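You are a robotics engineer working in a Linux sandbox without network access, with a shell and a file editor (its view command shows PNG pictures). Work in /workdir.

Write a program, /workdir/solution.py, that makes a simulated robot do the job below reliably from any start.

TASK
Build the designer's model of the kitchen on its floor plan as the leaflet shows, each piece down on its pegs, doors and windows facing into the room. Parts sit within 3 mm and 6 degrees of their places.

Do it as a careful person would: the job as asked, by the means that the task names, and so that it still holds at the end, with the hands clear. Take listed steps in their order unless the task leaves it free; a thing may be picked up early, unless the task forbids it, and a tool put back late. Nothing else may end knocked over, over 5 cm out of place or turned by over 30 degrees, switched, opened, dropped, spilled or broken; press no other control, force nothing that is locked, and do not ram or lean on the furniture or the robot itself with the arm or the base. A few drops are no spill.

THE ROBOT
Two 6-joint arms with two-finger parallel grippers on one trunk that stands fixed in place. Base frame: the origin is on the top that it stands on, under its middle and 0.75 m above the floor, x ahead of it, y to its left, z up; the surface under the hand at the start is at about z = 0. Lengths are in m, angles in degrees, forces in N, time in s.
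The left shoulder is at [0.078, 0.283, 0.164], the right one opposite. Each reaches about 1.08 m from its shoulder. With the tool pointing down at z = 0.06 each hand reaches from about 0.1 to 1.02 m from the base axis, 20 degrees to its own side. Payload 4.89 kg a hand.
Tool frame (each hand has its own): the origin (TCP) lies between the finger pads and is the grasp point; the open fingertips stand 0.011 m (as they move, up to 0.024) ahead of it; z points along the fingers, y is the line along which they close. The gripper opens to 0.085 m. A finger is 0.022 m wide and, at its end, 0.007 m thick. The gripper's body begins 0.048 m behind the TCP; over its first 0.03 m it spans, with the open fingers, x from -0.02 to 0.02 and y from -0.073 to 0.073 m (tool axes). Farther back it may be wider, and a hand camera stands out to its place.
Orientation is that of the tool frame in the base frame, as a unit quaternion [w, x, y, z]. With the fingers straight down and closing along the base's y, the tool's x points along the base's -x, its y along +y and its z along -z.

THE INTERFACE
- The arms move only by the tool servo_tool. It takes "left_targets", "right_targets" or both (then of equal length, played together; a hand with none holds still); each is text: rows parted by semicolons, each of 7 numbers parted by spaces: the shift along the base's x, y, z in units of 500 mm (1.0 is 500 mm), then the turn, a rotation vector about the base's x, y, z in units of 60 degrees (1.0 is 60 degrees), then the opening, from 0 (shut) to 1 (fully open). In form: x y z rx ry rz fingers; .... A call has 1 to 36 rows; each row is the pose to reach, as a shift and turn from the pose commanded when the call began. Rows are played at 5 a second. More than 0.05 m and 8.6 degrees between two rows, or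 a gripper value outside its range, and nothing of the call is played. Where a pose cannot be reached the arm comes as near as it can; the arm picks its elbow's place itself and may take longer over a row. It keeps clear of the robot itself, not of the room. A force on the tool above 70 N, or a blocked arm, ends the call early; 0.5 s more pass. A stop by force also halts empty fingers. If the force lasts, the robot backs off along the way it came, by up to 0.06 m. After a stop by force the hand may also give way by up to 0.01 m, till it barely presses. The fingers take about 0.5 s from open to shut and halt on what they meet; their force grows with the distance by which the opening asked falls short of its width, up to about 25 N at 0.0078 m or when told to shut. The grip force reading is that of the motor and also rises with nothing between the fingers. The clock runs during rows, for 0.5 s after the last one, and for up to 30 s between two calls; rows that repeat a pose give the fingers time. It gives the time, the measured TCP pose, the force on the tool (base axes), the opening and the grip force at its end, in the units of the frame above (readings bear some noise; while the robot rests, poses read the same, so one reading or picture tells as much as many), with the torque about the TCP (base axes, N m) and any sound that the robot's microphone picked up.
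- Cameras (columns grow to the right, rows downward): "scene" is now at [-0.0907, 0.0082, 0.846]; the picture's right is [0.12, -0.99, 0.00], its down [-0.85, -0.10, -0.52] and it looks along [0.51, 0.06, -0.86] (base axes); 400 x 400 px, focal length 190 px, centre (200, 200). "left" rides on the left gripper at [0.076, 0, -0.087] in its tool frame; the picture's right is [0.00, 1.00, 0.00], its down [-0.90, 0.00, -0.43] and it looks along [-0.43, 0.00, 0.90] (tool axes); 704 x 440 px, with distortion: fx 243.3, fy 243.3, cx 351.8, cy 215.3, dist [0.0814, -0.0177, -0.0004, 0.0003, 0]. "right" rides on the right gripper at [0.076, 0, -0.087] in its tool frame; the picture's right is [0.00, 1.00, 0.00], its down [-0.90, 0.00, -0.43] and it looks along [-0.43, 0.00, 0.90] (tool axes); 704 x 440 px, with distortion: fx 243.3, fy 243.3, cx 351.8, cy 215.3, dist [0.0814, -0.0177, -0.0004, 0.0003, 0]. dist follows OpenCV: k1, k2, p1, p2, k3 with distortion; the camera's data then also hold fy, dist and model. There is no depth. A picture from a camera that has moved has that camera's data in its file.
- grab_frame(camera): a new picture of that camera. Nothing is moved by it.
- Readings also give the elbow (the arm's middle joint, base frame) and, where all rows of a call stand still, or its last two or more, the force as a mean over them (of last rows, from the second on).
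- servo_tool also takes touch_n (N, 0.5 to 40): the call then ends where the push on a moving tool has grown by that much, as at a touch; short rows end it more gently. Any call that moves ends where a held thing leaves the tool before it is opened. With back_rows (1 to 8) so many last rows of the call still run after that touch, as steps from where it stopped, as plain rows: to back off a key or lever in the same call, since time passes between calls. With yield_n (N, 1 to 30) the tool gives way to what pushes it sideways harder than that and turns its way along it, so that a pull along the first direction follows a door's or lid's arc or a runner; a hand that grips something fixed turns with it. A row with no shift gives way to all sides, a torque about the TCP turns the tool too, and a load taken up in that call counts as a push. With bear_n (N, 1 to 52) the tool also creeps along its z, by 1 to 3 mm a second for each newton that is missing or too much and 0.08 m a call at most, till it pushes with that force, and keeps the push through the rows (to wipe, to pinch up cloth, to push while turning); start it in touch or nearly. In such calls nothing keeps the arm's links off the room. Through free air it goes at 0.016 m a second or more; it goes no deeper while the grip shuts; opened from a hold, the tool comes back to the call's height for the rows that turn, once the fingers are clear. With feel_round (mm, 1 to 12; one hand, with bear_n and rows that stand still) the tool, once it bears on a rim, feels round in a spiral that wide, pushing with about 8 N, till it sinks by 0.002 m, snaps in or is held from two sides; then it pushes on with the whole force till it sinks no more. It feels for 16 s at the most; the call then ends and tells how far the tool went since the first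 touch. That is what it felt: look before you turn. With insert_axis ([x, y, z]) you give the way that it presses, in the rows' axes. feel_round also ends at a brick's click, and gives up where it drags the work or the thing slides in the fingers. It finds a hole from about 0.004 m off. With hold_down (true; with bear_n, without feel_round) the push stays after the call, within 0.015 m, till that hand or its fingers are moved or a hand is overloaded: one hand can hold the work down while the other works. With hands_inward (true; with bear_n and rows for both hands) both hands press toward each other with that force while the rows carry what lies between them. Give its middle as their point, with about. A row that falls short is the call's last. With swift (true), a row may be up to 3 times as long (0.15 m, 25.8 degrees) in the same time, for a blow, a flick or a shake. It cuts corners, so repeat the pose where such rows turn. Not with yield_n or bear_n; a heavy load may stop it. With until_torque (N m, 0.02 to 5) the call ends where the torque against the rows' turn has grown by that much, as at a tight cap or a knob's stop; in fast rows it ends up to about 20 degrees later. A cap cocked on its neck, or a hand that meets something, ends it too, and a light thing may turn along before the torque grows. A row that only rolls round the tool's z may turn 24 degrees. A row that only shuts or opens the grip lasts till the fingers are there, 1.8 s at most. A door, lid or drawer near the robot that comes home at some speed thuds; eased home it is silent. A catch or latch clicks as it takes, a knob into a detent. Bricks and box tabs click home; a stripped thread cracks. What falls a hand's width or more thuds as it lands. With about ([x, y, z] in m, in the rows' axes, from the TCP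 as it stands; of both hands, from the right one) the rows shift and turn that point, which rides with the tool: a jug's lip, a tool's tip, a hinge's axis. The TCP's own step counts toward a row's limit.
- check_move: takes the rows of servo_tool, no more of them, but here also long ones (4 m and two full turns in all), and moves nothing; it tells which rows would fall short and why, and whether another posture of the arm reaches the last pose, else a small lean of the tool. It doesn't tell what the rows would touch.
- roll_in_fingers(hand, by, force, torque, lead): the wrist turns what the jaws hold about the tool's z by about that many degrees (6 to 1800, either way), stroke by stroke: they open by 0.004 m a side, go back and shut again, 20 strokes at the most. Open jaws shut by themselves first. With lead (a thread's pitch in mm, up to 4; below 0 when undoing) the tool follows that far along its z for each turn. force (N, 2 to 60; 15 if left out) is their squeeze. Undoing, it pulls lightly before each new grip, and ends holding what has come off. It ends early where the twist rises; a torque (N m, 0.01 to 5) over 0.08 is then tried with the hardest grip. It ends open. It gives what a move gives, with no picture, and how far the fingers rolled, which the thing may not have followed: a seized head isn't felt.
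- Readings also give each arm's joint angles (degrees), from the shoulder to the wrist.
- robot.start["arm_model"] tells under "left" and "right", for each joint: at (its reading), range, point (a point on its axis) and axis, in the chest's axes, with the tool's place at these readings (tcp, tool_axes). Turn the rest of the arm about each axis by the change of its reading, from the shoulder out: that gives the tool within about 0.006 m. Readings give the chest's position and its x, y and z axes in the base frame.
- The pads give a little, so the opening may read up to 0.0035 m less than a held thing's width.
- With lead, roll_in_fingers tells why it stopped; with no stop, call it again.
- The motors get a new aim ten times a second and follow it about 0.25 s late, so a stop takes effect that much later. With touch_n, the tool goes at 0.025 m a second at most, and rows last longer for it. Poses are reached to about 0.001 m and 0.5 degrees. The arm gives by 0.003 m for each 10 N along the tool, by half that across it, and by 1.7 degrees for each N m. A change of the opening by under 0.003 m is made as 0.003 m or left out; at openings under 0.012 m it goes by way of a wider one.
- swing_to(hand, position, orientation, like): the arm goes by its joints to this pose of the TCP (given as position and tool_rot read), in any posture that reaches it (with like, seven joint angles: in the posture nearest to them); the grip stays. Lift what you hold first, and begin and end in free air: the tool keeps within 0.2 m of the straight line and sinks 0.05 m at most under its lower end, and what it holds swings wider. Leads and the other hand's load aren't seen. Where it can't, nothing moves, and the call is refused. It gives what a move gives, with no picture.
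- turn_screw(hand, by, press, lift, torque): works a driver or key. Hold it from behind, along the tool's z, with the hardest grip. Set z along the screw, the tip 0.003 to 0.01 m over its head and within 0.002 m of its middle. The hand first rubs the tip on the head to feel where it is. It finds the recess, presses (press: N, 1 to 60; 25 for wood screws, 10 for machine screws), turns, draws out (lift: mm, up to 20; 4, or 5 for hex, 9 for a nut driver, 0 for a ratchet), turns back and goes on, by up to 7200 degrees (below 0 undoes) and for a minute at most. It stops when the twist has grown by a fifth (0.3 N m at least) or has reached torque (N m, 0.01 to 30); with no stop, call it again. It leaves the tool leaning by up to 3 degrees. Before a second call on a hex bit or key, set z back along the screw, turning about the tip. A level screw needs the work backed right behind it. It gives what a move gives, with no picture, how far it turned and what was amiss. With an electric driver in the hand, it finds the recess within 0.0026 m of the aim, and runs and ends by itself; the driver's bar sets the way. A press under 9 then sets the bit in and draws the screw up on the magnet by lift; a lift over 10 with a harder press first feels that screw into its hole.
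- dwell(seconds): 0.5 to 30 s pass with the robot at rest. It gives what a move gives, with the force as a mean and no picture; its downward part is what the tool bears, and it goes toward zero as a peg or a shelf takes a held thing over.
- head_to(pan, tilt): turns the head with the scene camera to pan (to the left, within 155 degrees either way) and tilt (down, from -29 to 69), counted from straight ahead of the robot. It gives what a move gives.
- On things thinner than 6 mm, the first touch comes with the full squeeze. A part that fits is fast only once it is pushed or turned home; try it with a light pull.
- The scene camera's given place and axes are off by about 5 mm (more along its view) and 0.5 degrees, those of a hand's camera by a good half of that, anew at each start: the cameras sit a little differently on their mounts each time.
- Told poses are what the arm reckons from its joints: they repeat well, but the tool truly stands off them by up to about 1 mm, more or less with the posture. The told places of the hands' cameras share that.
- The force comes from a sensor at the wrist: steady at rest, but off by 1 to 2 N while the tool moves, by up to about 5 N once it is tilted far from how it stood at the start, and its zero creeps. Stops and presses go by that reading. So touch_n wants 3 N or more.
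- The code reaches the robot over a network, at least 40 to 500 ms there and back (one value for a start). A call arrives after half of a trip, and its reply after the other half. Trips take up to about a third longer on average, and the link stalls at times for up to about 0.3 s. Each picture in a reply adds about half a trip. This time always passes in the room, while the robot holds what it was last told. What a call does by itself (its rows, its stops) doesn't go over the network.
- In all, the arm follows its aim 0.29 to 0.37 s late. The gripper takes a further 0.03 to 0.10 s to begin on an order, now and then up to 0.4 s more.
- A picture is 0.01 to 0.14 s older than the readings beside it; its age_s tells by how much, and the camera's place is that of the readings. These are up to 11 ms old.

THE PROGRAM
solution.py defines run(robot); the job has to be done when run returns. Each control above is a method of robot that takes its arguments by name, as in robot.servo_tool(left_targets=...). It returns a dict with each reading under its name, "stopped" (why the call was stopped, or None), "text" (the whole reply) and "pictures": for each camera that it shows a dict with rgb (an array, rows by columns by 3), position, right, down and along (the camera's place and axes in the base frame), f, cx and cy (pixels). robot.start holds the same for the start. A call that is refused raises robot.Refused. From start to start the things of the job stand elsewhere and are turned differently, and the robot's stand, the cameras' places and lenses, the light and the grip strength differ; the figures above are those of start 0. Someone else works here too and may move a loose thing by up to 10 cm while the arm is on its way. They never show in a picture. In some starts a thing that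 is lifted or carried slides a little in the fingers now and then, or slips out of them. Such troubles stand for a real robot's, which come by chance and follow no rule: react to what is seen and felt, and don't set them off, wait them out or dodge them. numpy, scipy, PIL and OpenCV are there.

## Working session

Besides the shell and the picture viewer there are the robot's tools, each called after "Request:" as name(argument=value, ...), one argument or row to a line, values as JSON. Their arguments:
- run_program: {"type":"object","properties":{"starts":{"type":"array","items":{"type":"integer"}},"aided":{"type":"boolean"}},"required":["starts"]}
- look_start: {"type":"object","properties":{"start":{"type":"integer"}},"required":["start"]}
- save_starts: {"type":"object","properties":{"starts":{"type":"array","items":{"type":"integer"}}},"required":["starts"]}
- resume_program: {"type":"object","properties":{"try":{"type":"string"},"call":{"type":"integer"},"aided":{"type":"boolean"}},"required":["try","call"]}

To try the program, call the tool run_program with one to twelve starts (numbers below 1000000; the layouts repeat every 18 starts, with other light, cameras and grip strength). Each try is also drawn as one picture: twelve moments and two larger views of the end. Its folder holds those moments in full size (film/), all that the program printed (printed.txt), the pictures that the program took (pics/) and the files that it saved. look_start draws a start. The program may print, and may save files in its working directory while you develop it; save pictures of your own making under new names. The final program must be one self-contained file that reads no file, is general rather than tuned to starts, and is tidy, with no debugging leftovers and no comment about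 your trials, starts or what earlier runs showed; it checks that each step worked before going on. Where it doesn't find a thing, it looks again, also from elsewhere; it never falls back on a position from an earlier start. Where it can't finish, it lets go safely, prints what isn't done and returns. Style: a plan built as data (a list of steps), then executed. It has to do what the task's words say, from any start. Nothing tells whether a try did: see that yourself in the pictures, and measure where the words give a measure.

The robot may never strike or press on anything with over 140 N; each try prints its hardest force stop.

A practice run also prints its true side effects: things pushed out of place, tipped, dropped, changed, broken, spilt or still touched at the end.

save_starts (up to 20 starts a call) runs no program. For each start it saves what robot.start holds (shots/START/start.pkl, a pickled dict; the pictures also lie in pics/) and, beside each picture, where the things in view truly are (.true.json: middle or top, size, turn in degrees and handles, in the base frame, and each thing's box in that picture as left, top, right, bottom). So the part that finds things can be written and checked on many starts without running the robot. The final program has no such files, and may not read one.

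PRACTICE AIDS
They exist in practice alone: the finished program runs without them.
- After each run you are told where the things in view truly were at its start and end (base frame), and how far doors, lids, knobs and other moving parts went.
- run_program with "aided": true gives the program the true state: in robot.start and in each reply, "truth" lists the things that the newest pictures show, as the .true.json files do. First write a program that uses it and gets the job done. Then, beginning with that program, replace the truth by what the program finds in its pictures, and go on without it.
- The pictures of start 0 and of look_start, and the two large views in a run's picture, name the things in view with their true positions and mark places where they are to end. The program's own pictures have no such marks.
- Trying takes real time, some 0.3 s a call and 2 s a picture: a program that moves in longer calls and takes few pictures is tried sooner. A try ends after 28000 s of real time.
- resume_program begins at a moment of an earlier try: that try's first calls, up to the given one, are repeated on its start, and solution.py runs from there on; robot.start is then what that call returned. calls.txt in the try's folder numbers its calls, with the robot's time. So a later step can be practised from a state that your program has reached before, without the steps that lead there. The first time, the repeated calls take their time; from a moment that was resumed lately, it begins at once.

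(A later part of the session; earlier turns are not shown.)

```bash
cd /workdir/dev; cat m_arm.py m_plan.py m_grip.py m_site.py
```

```text
# ----------------------------------------------------------------------------
# An arm: its moves and its camera
# ----------------------------------------------------------------------------

ROW_SHIFT, ROW_TURN, MOST_ROWS, ROWS_A_SECOND = 0.045, 8.0, 36, 5
TOUCH = 5.0
PARKS = ((0.44, 0.42, 0.32), (0.46, 0.3, 0.38), (0.34, 0.64, 0.3), (0.44, 0.2, 0.43))


class Trouble(Exception):
    """A step went wrong in a way that a fresh look may mend."""


class Arm:
    def __init__(self, robot, side):
        self.robot, self.side, self.reading = robot, side, robot.start
        self.shoulder = np.add(robot.start["chest position"], robot.start["arm_model"][side]["point"][0])
        self.inward = -np.sign(self.shoulder[1])
        self.aim, self.opening = self.tool, FULL_OPENING
        self.mount = np.zeros(6)
        self.parks = [tool_pose((x, -self.inward * y, z), 0) for x, y, z in PARKS]
        self.other = self.load = None

    @property
    def tool(self):
        w, x, y, z = self.reading[f"{self.side}_tool_rot"]
        return pose(self.reading[f"{self.side}_position"], Rotation.from_quat([x, y, z, w]).as_matrix())

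    @property
    def width(self):
        return self.reading[f"{self.side}_width"]

    @property
    def force(self):
        return np.array(self.reading[f"{self.side}_contact_force"])

    @property
    def cargo(self):
        """The solid of what the hand holds, in the tool's frame."""
        return self.load.piece.kind.solid.at(self.load.hold) if self.load else Boxes()

    def posture(self, tool):
        return posture_for(self.shoulder, tool)

    def body(self, tool=None):
        """The hand and the links at a tool pose, or as they stand now."""
        tool = self.tool if tool is None else tool
        return hand_at(tool, self.width), self.posture(tool).links

    def yaw_and_lean(self, tool):
        """A tool pose as tool_pose takes it, with the yaw counted as the wrist winds."""
        axis = np.cross(-Z, tool[:3, 2])
        lean = unit(axis) * np.degrees(np.arctan2(np.linalg.norm(axis), -tool[2, 2]))
        posture = self.posture(tool)
        about = posture.heading + posture.twist
        return about + wrap(yaw_of(turn(-lean) @ tool[:3, :3] @ DOWN) - about), lean

    def between(self, start, end, shift, angle, eased=False):
        """The poses from start to end in steps of at most that shift and angle."""
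        (yaw, lean), (end_yaw, end_lean) = self.yaw_and_lean(start), self.yaw_and_lean(end)
        way = end[:3, 3] - start[:3, 3]
        swing = np.hypot(end_yaw - yaw, np.linalg.norm(end_lean - lean))
        count = int(np.ceil(max(np.linalg.norm(way) / shift, swing / angle, 1)))
        paces = np.r_[0.35, 0.7, np.ones(max(count - 2, 0)), 0.7, 0.35] if eased and count > 1 else np.ones(count)
        return [tool_pose(start[:3, 3] + part * way, yaw + part * (end_yaw - yaw), lean + part * (end_lean - lean))
                for part in np.cumsum(paces) / paces.sum()]

    def play(self, poses, **options):
        """Play poses as rows; returns why the robot stopped short, or None."""
        while poses:
            turns = [np.linalg.norm(rotvec_of(b @ inv(a))) for a, b in zip([self.aim] + poses, poses)]
            count = min(MOST_ROWS, np.searchsorted(np.cumsum(turns), 170))
            rows = [np.r_[(row[:3, 3] - self.aim[:3, 3]) / 0.5, rotvec_of(row @ inv(self.aim)) / 60,
                          self.opening / FULL_OPENING] for row in poses[:count]]
            text = "; ".join(" ".join(f"{value:.6f}" for value in row) for row in rows)
            self.reading = self.robot.servo_tool(**{f"{self.side}_targets": text}, **options)
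            if self.reading["stopped"]:
                self.aim = self.tool
                return self.reading["stopped"]
            self.aim, poses = poses[count - 1], poses[count:]
        return None

    def move(self, end, pace=1.0, **options):
        """Go straight to a pose through free air.

        The rows count from the commanded pose, which is never told: aim follows it, and is drawn
        toward the readings so that their steady offset drops out but not their scatter.
        """
        for _ in range(2):
            poses = self.between(self.aim, end, pace * ROW_SHIFT, pace * ROW_TURN, eased=True)
            stopped = self.play(poses + [end], **options)
            if stopped:
                raise Trouble(f"the {self.side} arm was {stopped}")
            miss = inv(end) @ self.tool
            if np.linalg.norm(miss[:3, 3]) < 2 * MM and np.linalg.norm(rotvec_of(miss)) < 1:
                self.aim = nudged(end, 0.35 * np.r_[miss[:3, 3], rotvec_of(miss)])
                return
            self.aim = self.tool
        raise Trouble(f"the {self.side} arm fell short")

    def creep(self, end, speed):
        """Go straight to a pose at a speed in m/s, and stop at a touch."""
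        self.move(end, speed / ROWS_A_SECOND / ROW_SHIFT, touch_n=TOUCH)

    def set_opening(self, opening):
        self.opening = np.clip(opening, 0, FULL_OPENING)
        self.play([self.aim] * 2)

    def look(self):
        picture = self.robot.grab_frame(camera=self.side)["pictures"][self.side]
        hand, links = self.body()
        return View(picture, self.mount, [hand[:-2].grown(MM), links, *self.other.body()])

    def look_from(self, tool):
        self.move(tool)
        return self.look()


# ----------------------------------------------------------------------------
# Room to move in: clear poses, ways and places to look from
# ----------------------------------------------------------------------------

BOUNDS = Boxes.spanning((-1000, 1500, -1000, 1000, -100, 0), (-1000, 1500, -1000, -770, 0, 1500),
                        (-1000, 1500, 770, 1000, 0, 1500), (1000, 1500, -1000, 1000, 0, 1500))
TRAVEL_GAP, TIGHT_GAP, LINK_GAP, SELF_GAP, HIGHEST = 14 * MM, 1 * MM, 4 * MM, 22 * MM, 0.46
FINGER_SWEEP = Boxes.spanning((-11, 11, -25, 25, -30, 25), (-11, 11, -42, 42, -30, 20))
SIGHTS = unit(np.array([(-0.33, 0, 1), (-0.12, 0.55, 1), (-0.12, -0.55, 1), (0.05, 0, 1)]))


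class Room:
    """What one arm has to keep clear of: with a load (in the tool's frame) at a width, or empty at any width."""

    def __init__(self, arm, things, other_tool=None, load=Boxes(), width=None):
        self.arm, self.things, self.load = arm, things + BOUNDS, load
        self.hand = hand_boxes(round(width / MM)) if len(load) else FINGER_SWEEP + hand_at(pose(), FULL_OPENING)
        self.other_hand, self.other_links = arm.other.body(other_tool)

    def reaches(self, tool):
        """Whether the arm reaches a pose without its links coming near anything, itself included."""
        posture = self.arm.posture(tool)
        if posture is None or abs(posture.twist) > 170:
            return False
        moving, inner = posture.moving, posture.foot + posture.upper
        hand, load = self.hand.at(tool), self.load.at(tool)
        return (inner.gap(posture.wrist) > 30 * MM and inner.gap(hand) > SELF_GAP and moving.gap(self.things) > LINK_GAP
                and min(moving.gap(self.other_links), moving.gap(self.other_hand), self.other_links.gap(hand),
                        (hand + load).gap(self.other_hand)) > SELF_GAP
                and (inner + self.other_links).gap(load) > 6 * MM)

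    def clear(self, tool, gap=TRAVEL_GAP, load_gap=None):
        """Whether the arm reaches a pose and its hand and load leave a gap to everything there."""
        load_gap = gap if load_gap is None else load_gap
        return (self.hand.at(tool).gap(self.things, gap) >= gap
                and self.load.at(tool).gap(self.things, abs(load_gap)) >= load_gap and self.reaches(tool))

    def passable(self, start, end, gap=TRAVEL_GAP, load_gap=None):
        if self.arm.posture(start) is None or self.arm.posture(end) is None:
            return False
        poses = self.arm.between(start, end, 12 * MM, 5)
        if not all(self.clear(poses[k], gap, load_gap) for k in np.argsort(np.arange(len(poses)) % 5, kind="stable")):
            return False
        twists = [self.arm.posture(tool).twist for tool in [start] + poses]
        return np.abs(np.diff(twists)).max() < 30

    def above(self, tool):
        """The first clear pose straight above a pose, or None."""
        for rise in np.arange(0, HIGHEST - tool[2, 3], 4 * MM):
            raised = shifted(tool, rise * Z)
            if (self.hand + self.load).at(raised).gap(self.things, TRAVEL_GAP) >= TRAVEL_GAP:
                return raised if self.reaches(raised) else None
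        return None

    def plain_way(self, start, goal, lowest):
        """Straight to a goal, or up, across as low as is clear, and down; or None."""
        if min(start[2, 3], goal[2, 3]) >= lowest - MM and self.clear(start) and self.passable(start, goal):
            return [goal]
        for height in np.arange(max(start[2, 3], goal[2, 3], lowest), HIGHEST, 15 * MM):
            first, last = (shifted(end, (height - end[2, 3]) * Z) for end in (start, goal))
            if self.clear(first) and self.clear(last) and self.passable(first, last):
                upright = all(self.passable(*leg, TIGHT_GAP, -TIGHT_GAP) for leg in ((start, first), (goal, last)))
                return [first, last, goal] if upright else None
        return None

    def escape(self, start):
        """Small steps from a tight corner till the hand gets straight to the open space before the arm; or None."""
        start = self.above(start)
        if start is None:
            return None
        yaw, lean = self.arm.yaw_and_lean(start)
        first, steps = np.r_[start[:3, 3], yaw, lean[:2]], np.array([0.025, 0.025, 0.025, 15, 10, 10])
        hub = np.array([0.36, -0.27 * self.arm.inward, 0.33, np.clip(self.arm.posture(start).twist, -150, 150), 0, 0])
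        queue, ways = [(0, (0,) * 6, ())], {(): [start]}
        for _ in range(1200):
            _, node, parent = heapq.heappop(queue)
            at = first + steps * node
            tool = tool_pose(at[:3], at[3], (*at[4:], 0))
            if node not in ways and self.passable(ways[parent][-1], tool):
                ways[node] = ways[parent] + [tool]
                if self.passable(tool, tool_pose(hub[:3], hub[3])):
                    return ways[node] + [tool_pose(hub[:3], hub[3])]
                for move in (*np.eye(6, dtype=int), *-np.eye(6, dtype=int)):
                    left = np.linalg.norm(((at - hub) / steps + move) * [1, 1, 1, 0.4, 0.4, 0.4])
                    heapq.heappush(queue, (left, tuple(node + move), node))
            if not queue:
                break
        return None

    def way(self, start, goal, lowest=0.0):
        """The corners of a clear way to a goal, or None."""
        if goal is None or not self.reaches(goal):
            return None
        corners = self.plain_way(start, goal, lowest)
        if corners is None:
            out, back = self.escape(start), self.escape(goal)
            if not (out and back and self.passable(out[-1], back[-1])):
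                return None
            rest, corners = out[1:] + back[::-1], out[:1]
            while rest:
                skip = next((k for k in range(len(rest) - 1, 0, -1) if self.passable(corners[-1], rest[k])), 0)
                corners, rest = corners + [rest[skip]], rest[skip + 1:]
            corners.append(goal)
        return [corner for corner, before in zip(corners, [start] + corners) if not np.allclose(corner, before, atol=0.2 * MM)]

    def vantages(self, points, normals, blockers, distances, earlier=()):
        """Clear tool poses for a picture of points that face along normals, the best first.

        Places near the eyes of earlier pictures count for less.
        """
        target, start, options = points.mean(0), self.arm.aim, []
        start_yaw, _ = self.arm.yaw_and_lean(start)
        for distance, height, bearing in itertools.product(distances, (35, 48, 62, 78), range(0, 360, 20)):
            eye = target + distance * turn(bearing * Z) @ turn(-height * Y) @ X
            rays = points - eye
            worth = np.maximum(-(rays * normals).sum(1), 0) / np.linalg.norm(rays, axis=1) ** 3 * ~blockers.hide(eye, points)
            for former in earlier:
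                worth *= np.clip(np.linalg.norm(unit(eye - target) - unit(former - target)), 0.05, 1)
            for sight in SIGHTS if worth.any() else ():
                tool = tool_seeing(eye, target, sight)
                if self.arm.posture(tool) is not None:
                    x, y, z = (rays @ tool[:3, :3]).T
                    framed = (np.abs(y) < 1.2 * z) & (-0.75 * z < x) & (x < 0.27 * z)
                    yaw, lean = self.arm.yaw_and_lean(tool)
                    effort = abs(yaw - start_yaw) / 900 + np.linalg.norm(lean) / 200 + np.linalg.norm(tool[:3, 3] - start[:3, 3]) / 2
                    options.append((worth @ framed / (1 + effort), tool))
        return (tool for merit, tool in sorted(options, key=lambda option: -option[0])
                if merit > 0 and self.clear(tool, 20 * MM))


def tool_seeing(eye, target, sight):
    """The least leaning tool pose whose camera, at the eye, has the target along a line of the tool's frame."""
    wanted, level = unit(target - eye), DOWN @ sight
    yaw = np.degrees(np.arctan2(wanted[1], wanted[0]) - np.arctan2(level[1], level[0]))
    level = turn(yaw * Z) @ level
    tool = tool_pose((0, 0, 0), yaw, unit(np.cross(level, wanted)) * np.degrees(np.arccos(min(1, level @ wanted))))
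    return shifted(tool, eye - tool[:3, :3] @ CAMERA_AT)


# ----------------------------------------------------------------------------
# Grips
# ----------------------------------------------------------------------------

WIDEST_GRIP = 0.0795
DEPTHS = np.array([0.5, 1.7, 2.8, 4, 5.4, 6.5, 8, 10, 12.5, 15, 18, 21, 25, 30]) * MM
LEANS = (0, 12, -12, 22, -22, 33, -33, 45, -45, 57, -57)
PAD = np.array([(x, 0, -back) for x in range(-10, 11, 2) for back in range(1, 37, 2)]) * MM
# How far the open pads stand off the piece, how far the fingers keep from other things, and the cost of that.
SPACINGS = ((8 * MM, 6 * MM, 0.0), (5 * MM, 4 * MM, 0.15), (3 * MM, 2.5 * MM, 0.4))
LEAST_GAP, MOST_LEAN = 1.5 * MM, 61


@dataclass(eq=False)
class Grip:
    """A way to hold a piece, in the piece's frame."""
    tool: np.ndarray
    width: float
    contact: np.ndarray      # the middle of the area that the pads touch
    spread: float            # that area's mean radius

    def merit(self, kind, frames):
        """How good the grip is for a piece that is taken and put down in these poses."""
        leans = np.degrees(np.arccos(np.clip([-frame[2, :3] @ self.tool[:3, 2] for frame in frames], -1, 1)))
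        lever = max(np.linalg.norm(frame[:2, :3] @ (self.contact - kind.middle)) for frame in frames)
        strain = 8 * kind.half.prod() * lever / self.spread / 0.003
        merit = min(self.spread, 10 * MM) / (10 * MM) - strain - lever / 0.08 - ((leans / 30) ** 2).sum() / 8
        return merit if leans.max() < MOST_LEAN else -np.inf


@functools.lru_cache(maxsize=None)
def grips_for(kind, up):
    """The grips across a piece that rests with this axis of its own pointing up."""
    up, grips = np.array(up, float), []
    lows, highs = kind.blocks.middles - kind.blocks.halves, kind.blocks.middles + kind.blocks.halves
    for closing in (*np.eye(3), *-np.eye(3)):
        if closing @ up or 2 * abs(closing @ kind.half) > WIDEST_GRIP:
            continue
        side, axis = np.cross(closing, up), np.abs(closing).argmax()
        reach, height = abs(side @ kind.half), 2 * abs(up @ kind.half)
        offsets = [0] if kind.round and up[2] else np.arange(-(reach // 0.005), reach // 0.005 + 1) * 0.005
        for lean, offset, depth in itertools.product(LEANS, offsets, DEPTHS):
            if depth + 11 * MM * abs(np.sin(np.radians(lean))) > height - LEAST_GAP:
                continue
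            along = turn(lean * closing) @ -up
            tips = pose(kind.middle + (height / 2 - depth) * up + offset * side,
                        np.column_stack([np.cross(closing, along), closing, along]))
            points = apply(tips, PAD)
            over = np.delete((points[:, None] > lows) & (points[:, None] < highs), axis, axis=2).all(2)
            if not over.any():
                continue
            low, high = lows[over.any(0), axis].min(), highs[over.any(0), axis].max()
            touched = points[(over & (lows[:, axis] < low + MM)).any(1) & (over & (highs[:, axis] > high - MM)).any(1)]
            if len(touched) >= 15:
                tips[axis, 3] = (low + high) / 2
                grips.append(Grip(tips @ pose(-fingertip_reach(high - low) * Z), high - low, touched.mean(0),
                                  np.sqrt(touched.var(0).sum())))
    return grips


@dataclass(eq=False)
class Transfer:
    """How a piece gets to a goal: the arm, its grip and openings, and where the other arm waits."""
    arm: Arm
    grip: Grip
    turn: np.ndarray         # which of the piece's equal poses the grip counts from
    goal: np.ndarray
    opening: float
    release: float
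    park: np.ndarray


def hand_fits(tool, widths, things):
    """Whether the hand has room at a pose with its fingers at these widths, and on the way straight up."""
    return (all(hand_at(tool, width).gap(things, LEAST_GAP) >= LEAST_GAP for width in widths)
            and all(hand_at(shifted(tool, rise * Z), max(widths)).gap(things, LEAST_GAP) >= LEAST_GAP
                    for rise in np.arange(0.015, 0.15, 0.015)))


def transfers(piece, goals, arms, things, focus, shunned):
    """The ways to move a piece to one of the goals, which differ only in place and yaw; the best first.

    Of equal ways, that one comes first which ends with the hand's camera nearest to the focus.
    """
    kind, goals, options = piece.kind, np.array(goals), []
    turns = [flat_pose(0, 0, 0, yaw) for yaw in (range(0, 180, 30) if kind.round and piece.up[2] else (0,))]
    around = {margin: things.widened(margin - LEAST_GAP) + BOUNDS for _, margin, _ in SPACINGS}
    parks = {arm: [park for park in arm.other.parks if arm.other.posture(park).moving.gap(things) > LINK_GAP] for arm in arms}
    for grip in grips_for(kind, tuple(piece.up)):
        offsets = np.linalg.norm((goals @ grip.tool @ np.r_[CAMERA_AT, 1])[:, :2] - focus[:2], axis=1)
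        merit = grip.merit(kind, (piece.pose, goals[0])) - 0.1 * offsets.min()
        for index, arm, (standoff, margin, cost) in itertools.product(range(len(turns)), arms, SPACINGS):
            if merit > -2 and grip.width + 2 * standoff <= FULL_OPENING + MM:
                options.append((merit - cost - 0.3 * (arm.shoulder[1] * piece.middle[1] < 0), grip, index, arm,
                                min(grip.width + 2 * standoff, FULL_OPENING), margin, tuple(np.argsort(offsets)[:24])))

    @functools.lru_cache(maxsize=None)
    def roomy_goals(grip, release, choices):
        if hand_at(grip.tool, grip.width)[2:].gap(kind.solid, 2 * MM) < 2 * MM:
            return []
        return [k for k in choices if hand_fits(goals[k] @ grip.tool, (grip.width, release), around[SPACINGS[-1][1]])]

    def works(arm, grip, frame, park):
        tool, laden = frame @ grip.tool, Room(arm, things, park, kind.solid.at(inv(grip.tool)), grip.width)
        return (laden.reaches(tool) and laden.reaches(shifted(tool, 0.035 * Z))
                and Room(arm, things, park).reaches(shifted(tool, 0.055 * Z)))

    @functools.lru_cache(maxsize=None)
    def parks_at_start(arm, grip, index):
        return [park for park in parks[arm] if works(arm, grip, piece.pose @ turns[index], park)]

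    for _, grip, index, arm, opening, margin, choices in sorted(options, key=lambda option: -option[0]):
        tool, release = piece.pose @ turns[index] @ grip.tool, min(opening, grip.width + 8 * MM)
        if (arm.posture(tool) is None
                or any(arm is former and np.allclose(tool, spoilt, atol=0.02) for former, spoilt in shunned)
                or not (hand_fits(tool, (grip.width, opening), around[margin]) and roomy_goals(grip, release, choices))):
            continue
        for k, park in itertools.product(roomy_goals(grip, release, choices), parks_at_start(arm, grip, index)):
            if works(arm, grip, goals[k], park):
                yield Transfer(arm, grip, turns[index], goals[k], opening, release, park)
                break


def tips_toward_upright(piece):
    """The attitudes that one tip of the hand can give a lying piece, those nearest to upright first."""
    def tippable(up, new_up):
        return not up @ new_up and 2 * abs(np.cross(up, new_up) @ piece.kind.half) <= WIDEST_GRIP

    ups = [up for up in (Z, X, -X, Y, -Y) if tippable(piece.up, up)]
    ups.sort(key=lambda up: (not up[2], not tippable(up, Z), abs(up @ piece.kind.half)))
    return [turn(90 * np.cross(up, Z)) for up in ups]


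# ----------------------------------------------------------------------------
# What stands on the table
# ----------------------------------------------------------------------------

RACK_TOP = 8 * MM
PLATE = Boxes.spanning((*PLATE_SPAN, 0, PLATE_TOP))
PLATE_PEGS = Boxes.spanning((*PLATE_SPAN, PLATE_TOP, PLATE_TOP + PEG))
TABLE_SPAN = (-0.2, 0.8, -0.66, 0.66)
MOST_VIEWS = 50


@functools.lru_cache(maxsize=None)
def model_outline(built):
    """The plate, the footprints that are still bare, and the pieces of the steps that are done."""
    bare = [step.footprint for step in PLAN if step.at[2] == PLATE_TOP and step not in built]
    plate = plate_outline(bare)
    plate.solid = PLATE
    return sum((step.kind.outline.at(step.pose) for step in built), plate)


class Site:
    def __init__(self, floor, leaflet, views):
        self.floor, self.leaflet, self.views = floor, LEAFLET_SOLID.at(leaflet), views
        self.racks, self.loose, self.doubtful, self.built = Boxes(), [], [], ()

    @property
    def model(self):
        return model_outline(self.built)

    def sights(self, but=None):
        """What may hide something from a camera."""
        return self.leaflet + self.model.solid.at(self.floor) + solid_of(p for p in self.loose if p is not but)

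    def things(self, but=None):
        """What an arm has to keep clear of."""
        return self.sights(but) + self.racks + PLATE_PEGS.at(self.floor) + HEAD_POST

    def missing(self):
        """The kinds of the pieces that are neither built nor known to lie somewhere."""
        kinds = [step.kind for step in PLAN if step not in self.built]
        for piece in self.loose:
            kinds.remove(piece.kind)
        return kinds

    def on_plate(self, point):
        return PLATE.at(self.floor).distances(point * [1, 1, 0]).min() < 10 * MM

    def detect(self, span, tumbled):
        """Look through the views for the missing pieces in a span of the table."""
        grid, wanted, known, candidates = grid_over(*span), self.missing(), self.sights(), []
        for kind in dict.fromkeys(wanted):
            rests = [(RACK_TOP * kind.racked, np.eye(3))]
            if tumbled:
                rests += itertools.product((0, (PLATE_TOP + 2) * MM), (np.eye(3), turn(90 * X), turn(90 * Y)))
            for index, (level, attitude) in enumerate(rests):
                found = [Piece(kind, frame, tumbled=index > 0) for frame in guesses(kind, self.views, grid, level, attitude)]
                found = [p for p in found if not p.overlaps(known) and (level > RACK_TOP) == self.on_plate(p.middle)]
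                candidates += found[:5 if tumbled else 14]
        chosen, self.doubtful = choose_pieces(candidates, wanted, self.views, known)
        self.loose += chosen
        for piece in chosen:
            if piece.kind.racked and not piece.tumbled:
                x, y = (127, 26) if piece.kind.size[0] > piece.kind.size[1] else (26, 127)
                self.racks += Boxes.spanning((-x, x, -y, y, -RACK_TOP / MM, PEG)).at(piece.pose)

    def note(self, view):
        """Keep a view, and let it sharpen the poses of the loose pieces near it."""
        self.views = self.views[1 - MOST_VIEWS:] + [view]
        for piece in self.loose:
            if np.linalg.norm(piece.middle - view.eye) < 0.27 and nearest_views([view], piece.middle, 1):
                fit_loose(piece, self.views, self.sights(piece))

    def register(self, view, cargo, follow):
        """Move a view's camera to where the model says that it is; with follow, move the model first.

        Returns the move.
        """
        others = cargo.grown(2 * MM) + self.leaflet + solid_of(self.loose)
        fit = fit_pose(self.model, [view], self.floor, (3 * MM, 3 * MM, MM, 0.2, 0.2, 1), (6, 4, 2.5, 1.5, 1.5), others)
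        if fit.share < 0.5:
            raise Trouble("the floor plan isn't where it was")
        if follow:
            self.floor = flat_pose(*fit.pose[:2, 3], 0, yaw_of(fit.pose))
        move = self.floor @ inv(fit.pose)
        view.camera = move @ view.camera
        return move

    def free_spots(self, piece, radius):
        """Bare places on the table with that much room round them, the nearest to a piece first."""
        spots = np.array([(x, y, 0) for x in np.arange(0.2, 0.7, 0.025) for y in np.arange(-0.5, 0.51, 0.025)])
        room = self.things(piece).distances(spots + 10 * MM * Z).min(0)
        spots = spots[room > radius]
        return spots[np.argsort(np.linalg.norm(spots - piece.middle, axis=1))]
```

```bash
cd /workdir/dev; cat m_work.py; cat x_log.py
```

```text
# ----------------------------------------------------------------------------
# The work
# ----------------------------------------------------------------------------

TRIES, SAFE_HEIGHT, CARRY_PACE = 7, 0.21, 0.6
FIRST_LIFT, OVER_PEGS, ON_PEGS, HOME = 12 * MM, 8 * MM, 2.5 * MM, -1.2 * MM
NUDGES = np.array([(0, 0), (0, 0), (1, 0), (-1, 0), (0, 1), (0, -1), (1.3, 1.3), (-1.3, -1.3), (1.3, -1.3), (-1.3, 1.3)]) * MM


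@dataclass(eq=False)
class Load:
    """A piece in a hand."""
    piece: Piece
    transfer: Transfer
    hold: np.ndarray         # the piece's pose in the tool's frame


def survey_poses(arm):
    """Poses from which an arm sees the plate at several yaws, and those for its side of the table."""
    side = arm.inward
    over_plate = [tool_pose((0.34, 0, 0.28), 0, 10 * Y), tool_pose((0.33, -0.02 * side, 0.19), -90 * side),
                  tool_pose((0.33, 0.02 * side, 0.19), 90 * side), tool_pose((0.27, -0.03 * side, 0.24), 180)]
    along_side = []
    for x, yaw, lean, z in ((0.25, 90, 25, 0.27), (0.42, 90, 25, 0.28), (0.58, 90, 25, 0.31),
                            (0.54, 0, 25, 0.32), (0.45, -90, 0, 0.27), (0.25, -90, 0, 0.26)):
        y = 0.268 * x - 0.297 - WRIST_BEHIND_TCP * np.sin(np.radians(lean))
        along_side.append(tool_pose((x, side * y, z), side * yaw, -side * lean * X))
    return over_plate, along_side


def side_points(kind, frame):
    """Points on the upright sides of a piece at a pose, with their normals."""
    points, normals = [], []
    for normal in (X, Y, -X, -Y):
        across = np.cross(Z, normal) * kind.half
        for part, height in itertools.product((-0.9, 0, 0.9), (0.05, 0.6, 1.8)):
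            points.append(normal * (kind.half + 0.5 * MM) + part * across + height * kind.middle)
            normals.append(normal)
    return apply(frame, points), normals @ frame[:3, :3].T


def hole_miss(kind, frame, goal):
    """How far a piece's holes are from their places, at the most."""
    return np.linalg.norm(apply(frame, kind.hole_points) - apply(goal, kind.hole_points), axis=1).max()


class Builder:
    def __init__(self, robot):
        self.robot, self.site, self.shunned = robot, None, []
        self.arms = right, left = Arm(robot, "right"), Arm(robot, "left")
        right.other, left.other = left, right

    # -- moving --------------------------------------------------------------

    def room(self, arm, other_tool=None):
        things = self.site.things() + arm.other.cargo.at(arm.other.tool)
        return Room(arm, things, other_tool, arm.cargo, arm.width)

    def go(self, arm, goal):
        """Take a load along a low way, or an empty hand along one above all pieces."""
        if np.allclose(arm.aim, goal, atol=MM):
            return
        way = self.room(arm).way(arm.aim, goal, 0 if arm.load else SAFE_HEIGHT)
        if way is None:
            raise Trouble(f"the {arm.side} arm finds no way")
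        for corner in way:
            arm.move(corner, CARRY_PACE if arm.load else 1)

    def park(self, arm, park):
        if np.linalg.norm(arm.aim[:3, 3] - park[:3, 3]) > 0.01:
            self.go(arm, park)

    # -- looking -------------------------------------------------------------

    def survey(self):
        """Find the plate, each camera's error on its mount, the leaflet and the pieces."""
        for arm in self.arms:
            arm.move(shifted(arm.aim, (0.33 - arm.aim[2, 3]) * Z))
        self.arms[1].move(tool_pose((0.5, 0.33, 0.33), 0))
        views = []
        for arm in self.arms:
            over_plate, along_side = survey_poses(arm)
            first = [arm.look_from(tool) for tool in over_plate]
            floor, arm.mount, share = calibrate(first, spot_plate(first))
            for view in first:
                view.camera = nudged(view.told, arm.mount)
            views += first + [arm.look_from(tool) for tool in along_side]
        self.site = Site(floor, find_leaflet(views, floor)[0], views)
        self.site.detect(TABLE_SPAN, False)

    def look_at(self, points, normals, distances, earlier, but=None, lowest=0.0):
        """A picture of points that face along normals, from the best place that an arm gets to."""
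        for arm in sorted(self.arms, key=lambda arm: np.linalg.norm(arm.shoulder - points.mean(0))):
            for park in arm.other.parks:
                room = self.room(arm, park)
                vantages = room.vantages(points, normals, self.site.sights(but), distances, [view.eye for view in earlier])
                for tool in itertools.islice((tool for tool in vantages if tool[2, 3] > lowest), 5):
                    if room.way(arm.aim, tool, SAFE_HEIGHT) is not None:
                        self.park(arm.other, park)
                        self.go(arm, tool)
                        view = arm.look()
                        self.site.note(view)
                        return view
        raise Trouble("there is no place to look from")

    def search(self, spot):
        """Look round a spot for the missing pieces, however they lie."""
        points = spot * [1, 1, 0] + [(x, y, 0.03) for x in np.linspace(-0.09, 0.09, 5) for y in np.linspace(-0.09, 0.09, 5)]
        lowest, views = 0.06 + max(max(kind.size[2] * MM, 0.06) for kind in self.site.missing()), []
        for _ in range(4):
            views.append(self.look_at(points, Z, (0.24, 0.3, 0.36), views, lowest=lowest))
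        self.site.detect(np.repeat(spot[:2], 2) + [-0.22, 0.22, -0.22, 0.22], True)

    def unsearched_spots(self):
        """Where a missing piece may be: at a doubtful find, or where the views show least."""
        site = self.site
        spots = np.array([(x, y, 0.02) for x in np.arange(0, 0.76, 0.05) for y in np.arange(-0.6, 0.61, 0.05)])
        spots = spots[np.min([np.linalg.norm(spots[:, :2] - arm.shoulder[:2], axis=1) for arm in self.arms], axis=0) > 0.12]
        spots = spots[site.things().distances(spots + 0.01 * Z).min(0) > 0]
        seen = sum(view.shows(view.project(spots)) * ~site.sights().hide(view.eye, spots)
                   / ((spots - view.eye) ** 2).sum(1) for view in site.views)
        return [piece.middle for piece in site.doubtful[:2]] + list(spots[np.argsort(seen)])

    def find_missing(self, hints=()):
        searched = []
        for spot in [*hints, *self.unsearched_spots()]:
            if self.site.missing() and all(np.linalg.norm((spot - former)[:2]) > 0.15 for former in searched):
                searched.append(spot)
                self.search(spot)

    def face(self, piece):
        """Look at a piece till it is clear which way round it lies."""
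        views = []
        for _ in range(5):
            face_piece(piece, self.site.views, self.site.sights(piece))
            if piece.faced:
                return
            points, normals = [], []
            for frame, face in itertools.product(lookalikes(piece), telling_faces(piece)):
                marked = face.points[face.pattern > 0.2]
                marked = marked[np.linspace(0, len(marked) - 1, 12).astype(int)] + MM * face.normal
                points += list(apply(frame, marked))
                normals += [frame[:3, :3] @ face.normal] * len(marked)
            views.append(self.look_at(np.array(points), np.array(normals), (0.15, 0.19, 0.24), views))
        face_piece(piece, self.site.views, self.site.sights(piece))

    def confirm(self, arm, piece):
        """Make sure from where the hand stands that a piece is still in its place."""
        view = arm.look()
        fit = fit_pose(piece.kind.outline, [view], piece.pose, (3 * MM, 3 * MM, MM, 0.2, 0.2, 3), (5, 3, 2, 1.5),
                       self.site.sights(piece), piece.kind.middle)
        if fit.count > 20 and fit.share < 0.45:
            self.lose(piece, piece.middle)
        self.site.note(view)

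    def lose(self, piece, spot):
        if piece in self.site.loose:
            self.site.loose.remove(piece)
        self.site.views, self.hints = [], [spot]
        raise Trouble(f"the {piece.kind.name} isn't where it was")

    def sight_load(self, arm, watched):
        """Where the load is beside the model, by the hand's own camera and, if watched, by the other's."""
        load, site, views = arm.load, self.site, [arm.look()]
        tool = site.register(views[0], arm.cargo.at(arm.tool), True) @ arm.tool
        if watched:
            views.append(arm.other.look())
            site.register(views[1], arm.cargo.at(arm.tool), False)
        across = np.abs(load.hold[1, :3]) > 0.7
        doubts = np.r_[np.where(across, 1, 2) * MM, np.where(across, 2, 0.4)]
        fit = fit_pose(load.piece.kind.outline, views, tool @ load.hold, doubts, (7, 4, 2.5, 1.5, 1.5), site.sights(),
                       load.transfer.grip.contact)
        if fit.share < 0.4:
            raise Trouble(f"the {load.piece.kind.name} doesn't show in the hand")
        load.hold = inv(tool) @ fit.pose
        return fit

    def watch(self, arm):
        """Bring the other hand's camera to where it sees the load from the side; returns whether it got there."""
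        other, kind = arm.other, arm.load.piece.kind
        points, normals = side_points(kind, arm.tool @ arm.load.hold)
        room, blockers = self.room(other), self.site.sights() + arm.body()[0]
        distances = np.array([0.13, 0.17, 0.22]) + kind.half.max() / 2
        for tool in itertools.islice(room.vantages(points, normals, blockers, distances, [apply(arm.tool, CAMERA_AT)]), 12):
            if room.way(other.aim, tool, SAFE_HEIGHT) is not None:
                self.go(other, tool)
                return True
        return False

    # -- taking and placing --------------------------------------------------

    def plan(self, piece, goals, focus):
        """The best transfer of a piece to one of the goals for which the arms find their ways, or None."""
        things = self.site.things(piece)
        for transfer in itertools.islice(transfers(piece, goals, self.arms, things, focus, self.shunned), 12):
            arm, grip, park = transfer.arm, transfer.grip, transfer.park
            tool = piece.pose @ transfer.turn @ grip.tool
            empty, laden = self.room(arm, park), Room(arm, things, park, piece.kind.solid.at(inv(grip.tool)), grip.width)
            if (self.room(arm.other).way(arm.other.aim, park, SAFE_HEIGHT) is not None
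                    and empty.way(arm.aim, empty.above(tool), SAFE_HEIGHT) is not None
                    and laden.way(shifted(tool, FIRST_LIFT * Z), laden.above(transfer.goal @ grip.tool)) is not None):
                return transfer
            self.shunned.append((arm, tool))
        return None

    def pick(self, piece, transfer):
        arm, grip, site = transfer.arm, transfer.grip, self.site

        def tool():
            return piece.pose @ transfer.turn @ grip.tool

        self.park(arm.other, transfer.park)
        arm.opening, room = transfer.opening, self.room(arm)
        hover = room.above(tool())
        high = shifted(hover, (SAFE_HEIGHT - hover[2, 3]) * Z)
        if high[2, 3] > hover[2, 3] + 0.03 and room.passable(hover, high):
            self.go(arm, high)
            self.confirm(arm, piece)
            hover = self.room(arm).above(tool())
            arm.move(hover)
        else:
            self.go(arm, hover)
        self.confirm(arm, piece)
        if not hand_fits(tool(), (grip.width, transfer.opening), site.things(piece)):
            raise Trouble(f"the fingers have no room at the {piece.kind.name}")
        arm.move(shifted(tool(), (hover[2, 3] - tool()[2, 3]) * Z))
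        arm.creep(tool(), 0.025)
        arm.set_opening(0)
        if not -4.5 * MM < arm.width - grip.width < 2 * MM:
            arm.set_opening(transfer.opening)
            raise Trouble(f"the grip on the {piece.kind.name} is amiss")
        site.loose.remove(piece)
        arm.load = Load(piece, transfer, inv(grip.tool))
        arm.move(shifted(arm.aim, FIRST_LIFT * Z), 0.1)

    def station(self, arm, goal):
        """A tool pose that holds the load near its goal, yet well clear of all things."""
        room, tool = self.room(arm), goal @ inv(arm.load.hold)
        asides = sorted(itertools.product((0, -9 * MM, 9 * MM), repeat=2), key=np.linalg.norm)
        for rise, (x, y) in itertools.product(np.arange(16 * MM, 0.2, 4 * MM), asides):
            trial = shifted(tool, self.site.floor[:3, :3] @ (x, y, rise))
            if room.clear(trial, 4 * MM, 9 * MM):
                return trial
        raise Trouble(f"there is no room for the {arm.load.piece.kind.name}")

    def push(self, arm, home):
        """Push the load down over its pegs; returns whether they went in."""
        free = arm.force[2]
        for height in ON_PEGS, HOME:
            end = shifted(home, height * Z)
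            if arm.play(arm.between(arm.aim, end, MM, 1) + [end]):
                raise Trouble(f"the {arm.side} arm was stopped over the pegs")
            if height == ON_PEGS and arm.force[2] - free > 3.5:
                return False
        return True

    def seat(self, arm, step):
        """Bring the load over its pegs and push it down on them."""
        site, kind = self.site, step.kind
        place = step.pose @ flat_pose(0, 0, 0, 30 * round(yaw_of(inv(site.floor) @ arm.load.transfer.goal) / 30))

        def home(nudge):
            fit = self.sight_load(arm, watched)
            return shifted(site.floor @ place, (*nudge, 0)) @ inv(fit.pose) @ arm.tool

        self.go(arm, self.station(arm, site.floor @ place))
        watched = kind.half.max() > 0.1 and self.watch(arm)
        for count, nudge in enumerate(NUDGES):
            if count == 1 and not watched:
                watched = self.watch(arm)
            if count == 0:
                tool = home(nudge)
                arm.move(shifted(tool, (arm.aim[2, 3] - tool[2, 3]) * Z), 0.1)
                arm.creep(shifted(tool, OVER_PEGS * Z), 0.02)
            tool = home(nudge)
            arm.move(shifted(tool, OVER_PEGS * Z), 0.05)
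            if self.push(arm, tool) and hole_miss(kind, self.sight_load(arm, watched).pose, site.floor @ place) < 2.5 * MM:
                return
            arm.move(shifted(tool, (OVER_PEGS + MM) * Z), 0.1)
        raise Trouble(f"the {kind.name} doesn't go on its pegs")

    def let_go(self, arm):
        arm.set_opening(arm.load.transfer.release)
        arm.load = None

    def withdraw(self, arm):
        arm.move(self.room(arm).above(arm.aim), 0.4)

    def check(self, arm, step):
        """Make sure that a piece has stayed on its pegs."""
        view, site = arm.look(), self.site
        site.register(view, Boxes(), True)
        others = model_outline(tuple(done for done in site.built if done is not step)).solid.at(site.floor)
        fit = fit_pose(step.kind.outline, [view], site.floor @ step.pose, (2 * MM, 2 * MM, 2 * MM, 1, 1, 2),
                       (5, 3, 2, 1.5), others, step.kind.middle)
        return fit.share > 0.4 and hole_miss(step.kind, fit.pose, site.floor @ step.pose) < 3 * MM

    def set_down(self, arm, goal):
        """Put the load down on the bare table."""
        piece = arm.load.piece
        self.go(arm, self.station(arm, goal))
        tool = goal @ inv(arm.load.hold)
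        arm.move(shifted(tool, (arm.aim[2, 3] - tool[2, 3]) * Z), 0.2)
        arm.play(arm.between(arm.aim, shifted(tool, -6 * MM * Z), 1.5 * MM, 1), touch_n=3)
        piece.pose = goal
        self.site.loose.append(piece)
        self.site.views = []
        self.let_go(arm)
        self.withdraw(arm)

    def restage(self, piece):
        """Move a piece to a bare spot and, if it lies, tip it toward upright."""
        kind, site = piece.kind, self.site
        for attitude in [np.eye(3)] if piece.up[2] > 0 else tips_toward_upright(piece):
            half = np.abs(attitude @ kind.half)
            resting = pose(half[2] * Z, attitude) @ pose(-kind.middle)
            spots = site.free_spots(piece, np.hypot(*half[:2]) + 0.05)[:30:5]
            goals = [flat_pose(*spot, yaw) @ resting for spot in spots for yaw in range(0, 360, 30)]
            transfer = goals and self.plan(piece, goals, spots[0])
            if transfer:
                self.pick(piece, transfer)
                self.set_down(transfer.arm, transfer.goal)
                return
        raise Trouble(f"the {kind.name} can't be taken")

    # -- the plan's steps ----------------------------------------------------

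    def mend(self):
        """After a trouble: empty the hands, lift them clear and find what is missing."""
        for arm in self.arms:
            if arm.load:
                piece = arm.load.piece
                if arm.width < arm.load.transfer.grip.width / 2:
                    self.site.views, self.hints = [], [arm.tool[:3, 3]]
                    arm.load = None
                else:
                    raise GivingUp("still holding")
            if not self.room(arm).clear(arm.aim):
                self.withdraw(arm)
        if self.site.missing():
            self.find_missing(self.hints)
        self.hints = []

    def carry_out(self, step):
        site = self.site
        for _ in range(TRIES):
            try:
                self.mend()
                pieces = [piece for piece in site.loose if piece.kind is step.kind]
                if not pieces:
                    raise GivingUp(f"the {step.kind.name} can't be found")
                piece = min(pieces, key=lambda piece: np.linalg.norm(piece.middle - site.floor[:3, 3]))
                self.face(piece)
                goals = [site.floor @ step.pose @ flat_pose(0, 0, 0, yaw) for yaw in step.kind.free_turns]
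                transfer = piece.up[2] > 0 and self.plan(piece, goals, site.floor[:3, 3])
                if not transfer:
                    self.restage(piece)
                    continue
                arm = transfer.arm
                self.pick(piece, transfer)
                self.seat(arm, step)
                self.let_go(arm)
                site.built += (step,)
                self.park(arm.other, transfer.park)
                self.withdraw(arm)
                if not self.check(arm, step):
                    print(f"The {step.kind.name} doesn't look right.")
                return
            except (Trouble, self.robot.Refused) as trouble:
                print(f"At the {step.kind.name}: {trouble}.")
        raise GivingUp(f"the {step.kind.name} isn't in its place")

    def clear_plate(self):
        for _ in range(TRIES):
            for piece in [piece for piece in self.site.loose if self.site.on_plate(piece.middle)][:1]:
                self.face(piece)
                self.restage(piece)


class GivingUp(Exception):
    pass


def run(robot):
    builder = Builder(robot)
    builder.hints = []
    try:
        builder.survey()
        builder.mend()
        builder.clear_plate()
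        for step in PLAN:
            builder.carry_out(step)
        print("The kitchen is built.")
    except (GivingUp, Trouble) as reason:
        print(f"Not done: {reason}.")


# ---- development log (not part of the final program) ----
import pickle, time, traceback
LOG, STATE = [], dict(pics=0, t=0.0, truth=None, b=None)
def say(*a): print('%6.0f' % STATE['t'], *a, flush=True)
def r1(v, k=1): return np.round(np.asarray(v, float), k).tolist()
def snap(b):
    s = b.site
    return dict(pic=STATE['pics'], t=STATE['t'], floor=s.floor, leaflet=vars(s.leaflet), racks=vars(s.racks), built=[PLAN.index(st) for st in s.built],
        loose=[(p.kind.name, p.pose, p.tumbled) for p in s.loose],
        arms={a.side: dict(reading={k: v for k, v in a.reading.items() if k not in ('pictures', 'text', 'truth', 'arm_model')}, aim=a.aim, mount=a.mount, opening=a.opening,
            load=a.load and dict(name=a.load.piece.kind.name, hold=a.load.hold, grip=vars(a.load.transfer.grip), goal=a.load.transfer.goal)) for a in b.arms})
class Spy:
    def __init__(s, robot): s._r = robot; s.start = robot.start; s.Refused = robot.Refused
    def __getattr__(s, name):
        f = getattr(s._r, name)
        def g(**k):
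            r = f(**k); STATE['t'] = r.get('time', STATE['t'])
            if name == 'grab_frame':
                STATE['pics'] += 1; STATE['truth'] = r.get('truth')
                LOG.append(('pic', k['camera'], r.get('truth'), {a.side: ({k: v for k, v in a.reading.items() if k not in ('pictures', 'text', 'truth', 'arm_model')}, a.mount) for a in STATE['b'].arms}))
            if r.get('stopped'): say('STOPPED', r['stopped'][:200])
            t = r.get('text', '')
            for w in ('thud', 'click', 'crack', 'sound'):
                if w in t: say('SOUND', t[max(0, t.index(w) - 60):t.index(w) + 80].replace('\n', ' ')); break
            return r
        return g
def wrap_method(cls, name, before=None, after=None):
    f = getattr(cls, name)
    def g(self, *a, **k):
        if cls is Builder and self.site is not None: LOG.append((name, snap(self), [getattr(x, 'side', None) or getattr(getattr(x, 'kind', None), 'name', None) or (x if isinstance(x, (bool, np.bool_, np.ndarray)) else None) for x in a]))
        if before: before(self, *a, **k)
        r = f(self, *a, **k)
        if after: after(self, r, *a, **k)
        return r
    setattr(cls, name, g)
_fit_pose = fit_pose
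FITS = []
def fit_pose(*a, **k):
    r = _fit_pose(*a, **k); FITS.append((r, a[2])); del FITS[:-60]; return r
def fs(f): return '%.2f/%d' % (f.share, f.count)
def true_of(kind, near):
    tt = [t for t in STATE['truth'] or [] if t['name'].endswith(kind.name)]
    return min(tt, key=lambda t: np.linalg.norm(t['centre'][:2] - near[:2])) if tt else None
def _pick(b, p, t):
    g = t.grip
    say('PICK', p.kind.name, t.arm.side, 'at', r1(p.middle, 3), 'yaw %.0f' % yaw_of(p.pose), 'w%.0f o%.0f' % (g.width / MM, t.opening / MM), 'contact', r1(g.contact / MM, 0), 'lean', r1(t.arm.yaw_and_lean(p.pose @ t.turn @ g.tool)[1][:2], 0))
def _picked(b, r, p, t): say('  width %.1f' % (t.arm.width / MM), 'force', r1(t.arm.force), 'torque', t.arm.reading[t.arm.side + '_torque'])
def _confirm(b, a, p): FITS.clear(); STATE['was'] = p.pose
def _confirmed(b, r, a, p):
    t = true_of(p.kind, p.middle); d = inv(STATE['was']) @ p.pose
    say('  confirm', fs(FITS[0][0]), 'moved', r1(d[:3, 3] / MM), r1(yaw_of(d)), 'true-est', t and r1((t['centre'][:2] - p.middle[:2]) / MM))
def _sight(b, a, w): FITS.clear(); STATE['was'] = b.site.floor
def _sighted(b, fit, a, w):
    ld = a.load; k = ld.piece.kind; st = STATE['step']
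    d = inv(b.site.floor @ st.pose) @ fit.pose; sl = inv(ld.hold @ pose(ld.transfer.grip.contact)) @ inv(ld.transfer.grip.tool) @ pose(ld.transfer.grip.contact); sl = inv(sl)
    sd = max(np.sqrt(np.linalg.eigvalsh((J @ fit.covariance @ J.T)[:2, :2]).max()) for h in k.hole_points for J in [np.c_[np.eye(3), np.radians(np.cross(np.eye(3), h - ld.transfer.grip.contact)).T]])
    pm = inv(STATE['was'] @ st.pose) @ b.site.floor @ st.pose
    say('  sight', ' '.join(fs(f) for f, _ in FITS[:4]), 'at', r1(d[:3, 3] / MM), r1(wrap(2 * rotvec_of(d @ flat_pose(0, 0, 0, -180 * round(yaw_of(d) / 180)))) / 2), 'slid', r1(sl[:3, 3] / MM), r1(rotvec_of(sl)), 'sd %.2f' % (sd / MM), 'plate', r1(pm[:2, 3] / MM), r1(yaw_of(pm), 2))
def _push(b, a, home): STATE['f'] = a.force
def _pushed(b, r, a, home): say('  push', r, 'force', r1(a.force - STATE['f']), 'off', r1((a.tool[:3, 3] - a.aim[:3, 3]) / MM))
def _checked(b, r, a, st):
    f = FITS[-1][0]; d = inv(b.site.floor @ st.pose) @ f.pose
    say('  check', r, fs(FITS[-2][0]), fs(f), r1(d[:3, 3] / MM), r1(rotvec_of(d)))
def _step(b, st): STATE['step'] = st
def _surveyed(b, r): say('survey', r1(b.site.floor[:2, 3], 4), r1(yaw_of(b.site.floor), 2), 'missing', [k.name for k in b.site.missing()], [(p.kind.name[:5], int(p.share * 100)) for p in b.site.loose if p.share < 0.7])
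def _searched(b, r, spot): say('search', r1(spot, 2), 'missing', [k.name for k in b.site.missing()], [(p.kind.name[:5], int(p.share * 100), r1(p.middle, 3), p.tumbled) for p in b.site.loose[-2:] + b.site.doubtful[:2]])
def _face(b, p): STATE['n'] = STATE['pics']
def _faced(b, r, p):
    t = true_of(p.kind, p.middle)
    if len(p.scores) > 1: say('face', p.kind.name, p.faced, r1(p.scores, 2), 'looks', STATE['pics'] - STATE['n'])
wrap_method(Builder, 'pick', _pick, _picked)
wrap_method(Builder, 'confirm', _confirm, _confirmed)
wrap_method(Builder, 'sight_load', _sight, _sighted)
wrap_method(Builder, 'push', _push, _pushed)
wrap_method(Builder, 'check', None, _checked)
wrap_method(Builder, 'carry_out', _step)
wrap_method(Builder, 'survey', lambda b: STATE.update(b=b), _surveyed)
wrap_method(Builder, 'search', None, _searched)
wrap_method(Builder, 'face', _face, _faced)
wrap_method(Builder, 'watch', None, lambda b, r, a: say('  watch', r))
_run = run
def run(robot):
    t0 = time.process_time()
    try:
        _run(Spy(robot))
    except Exception:
        traceback.print_exc(); print(traceback.format_exc())
    finally:
        pickle.dump(LOG, open('log.pkl', 'wb')); say('end cpu', round(time.process_time() - t0), 'pics', STATE['pics'])
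```

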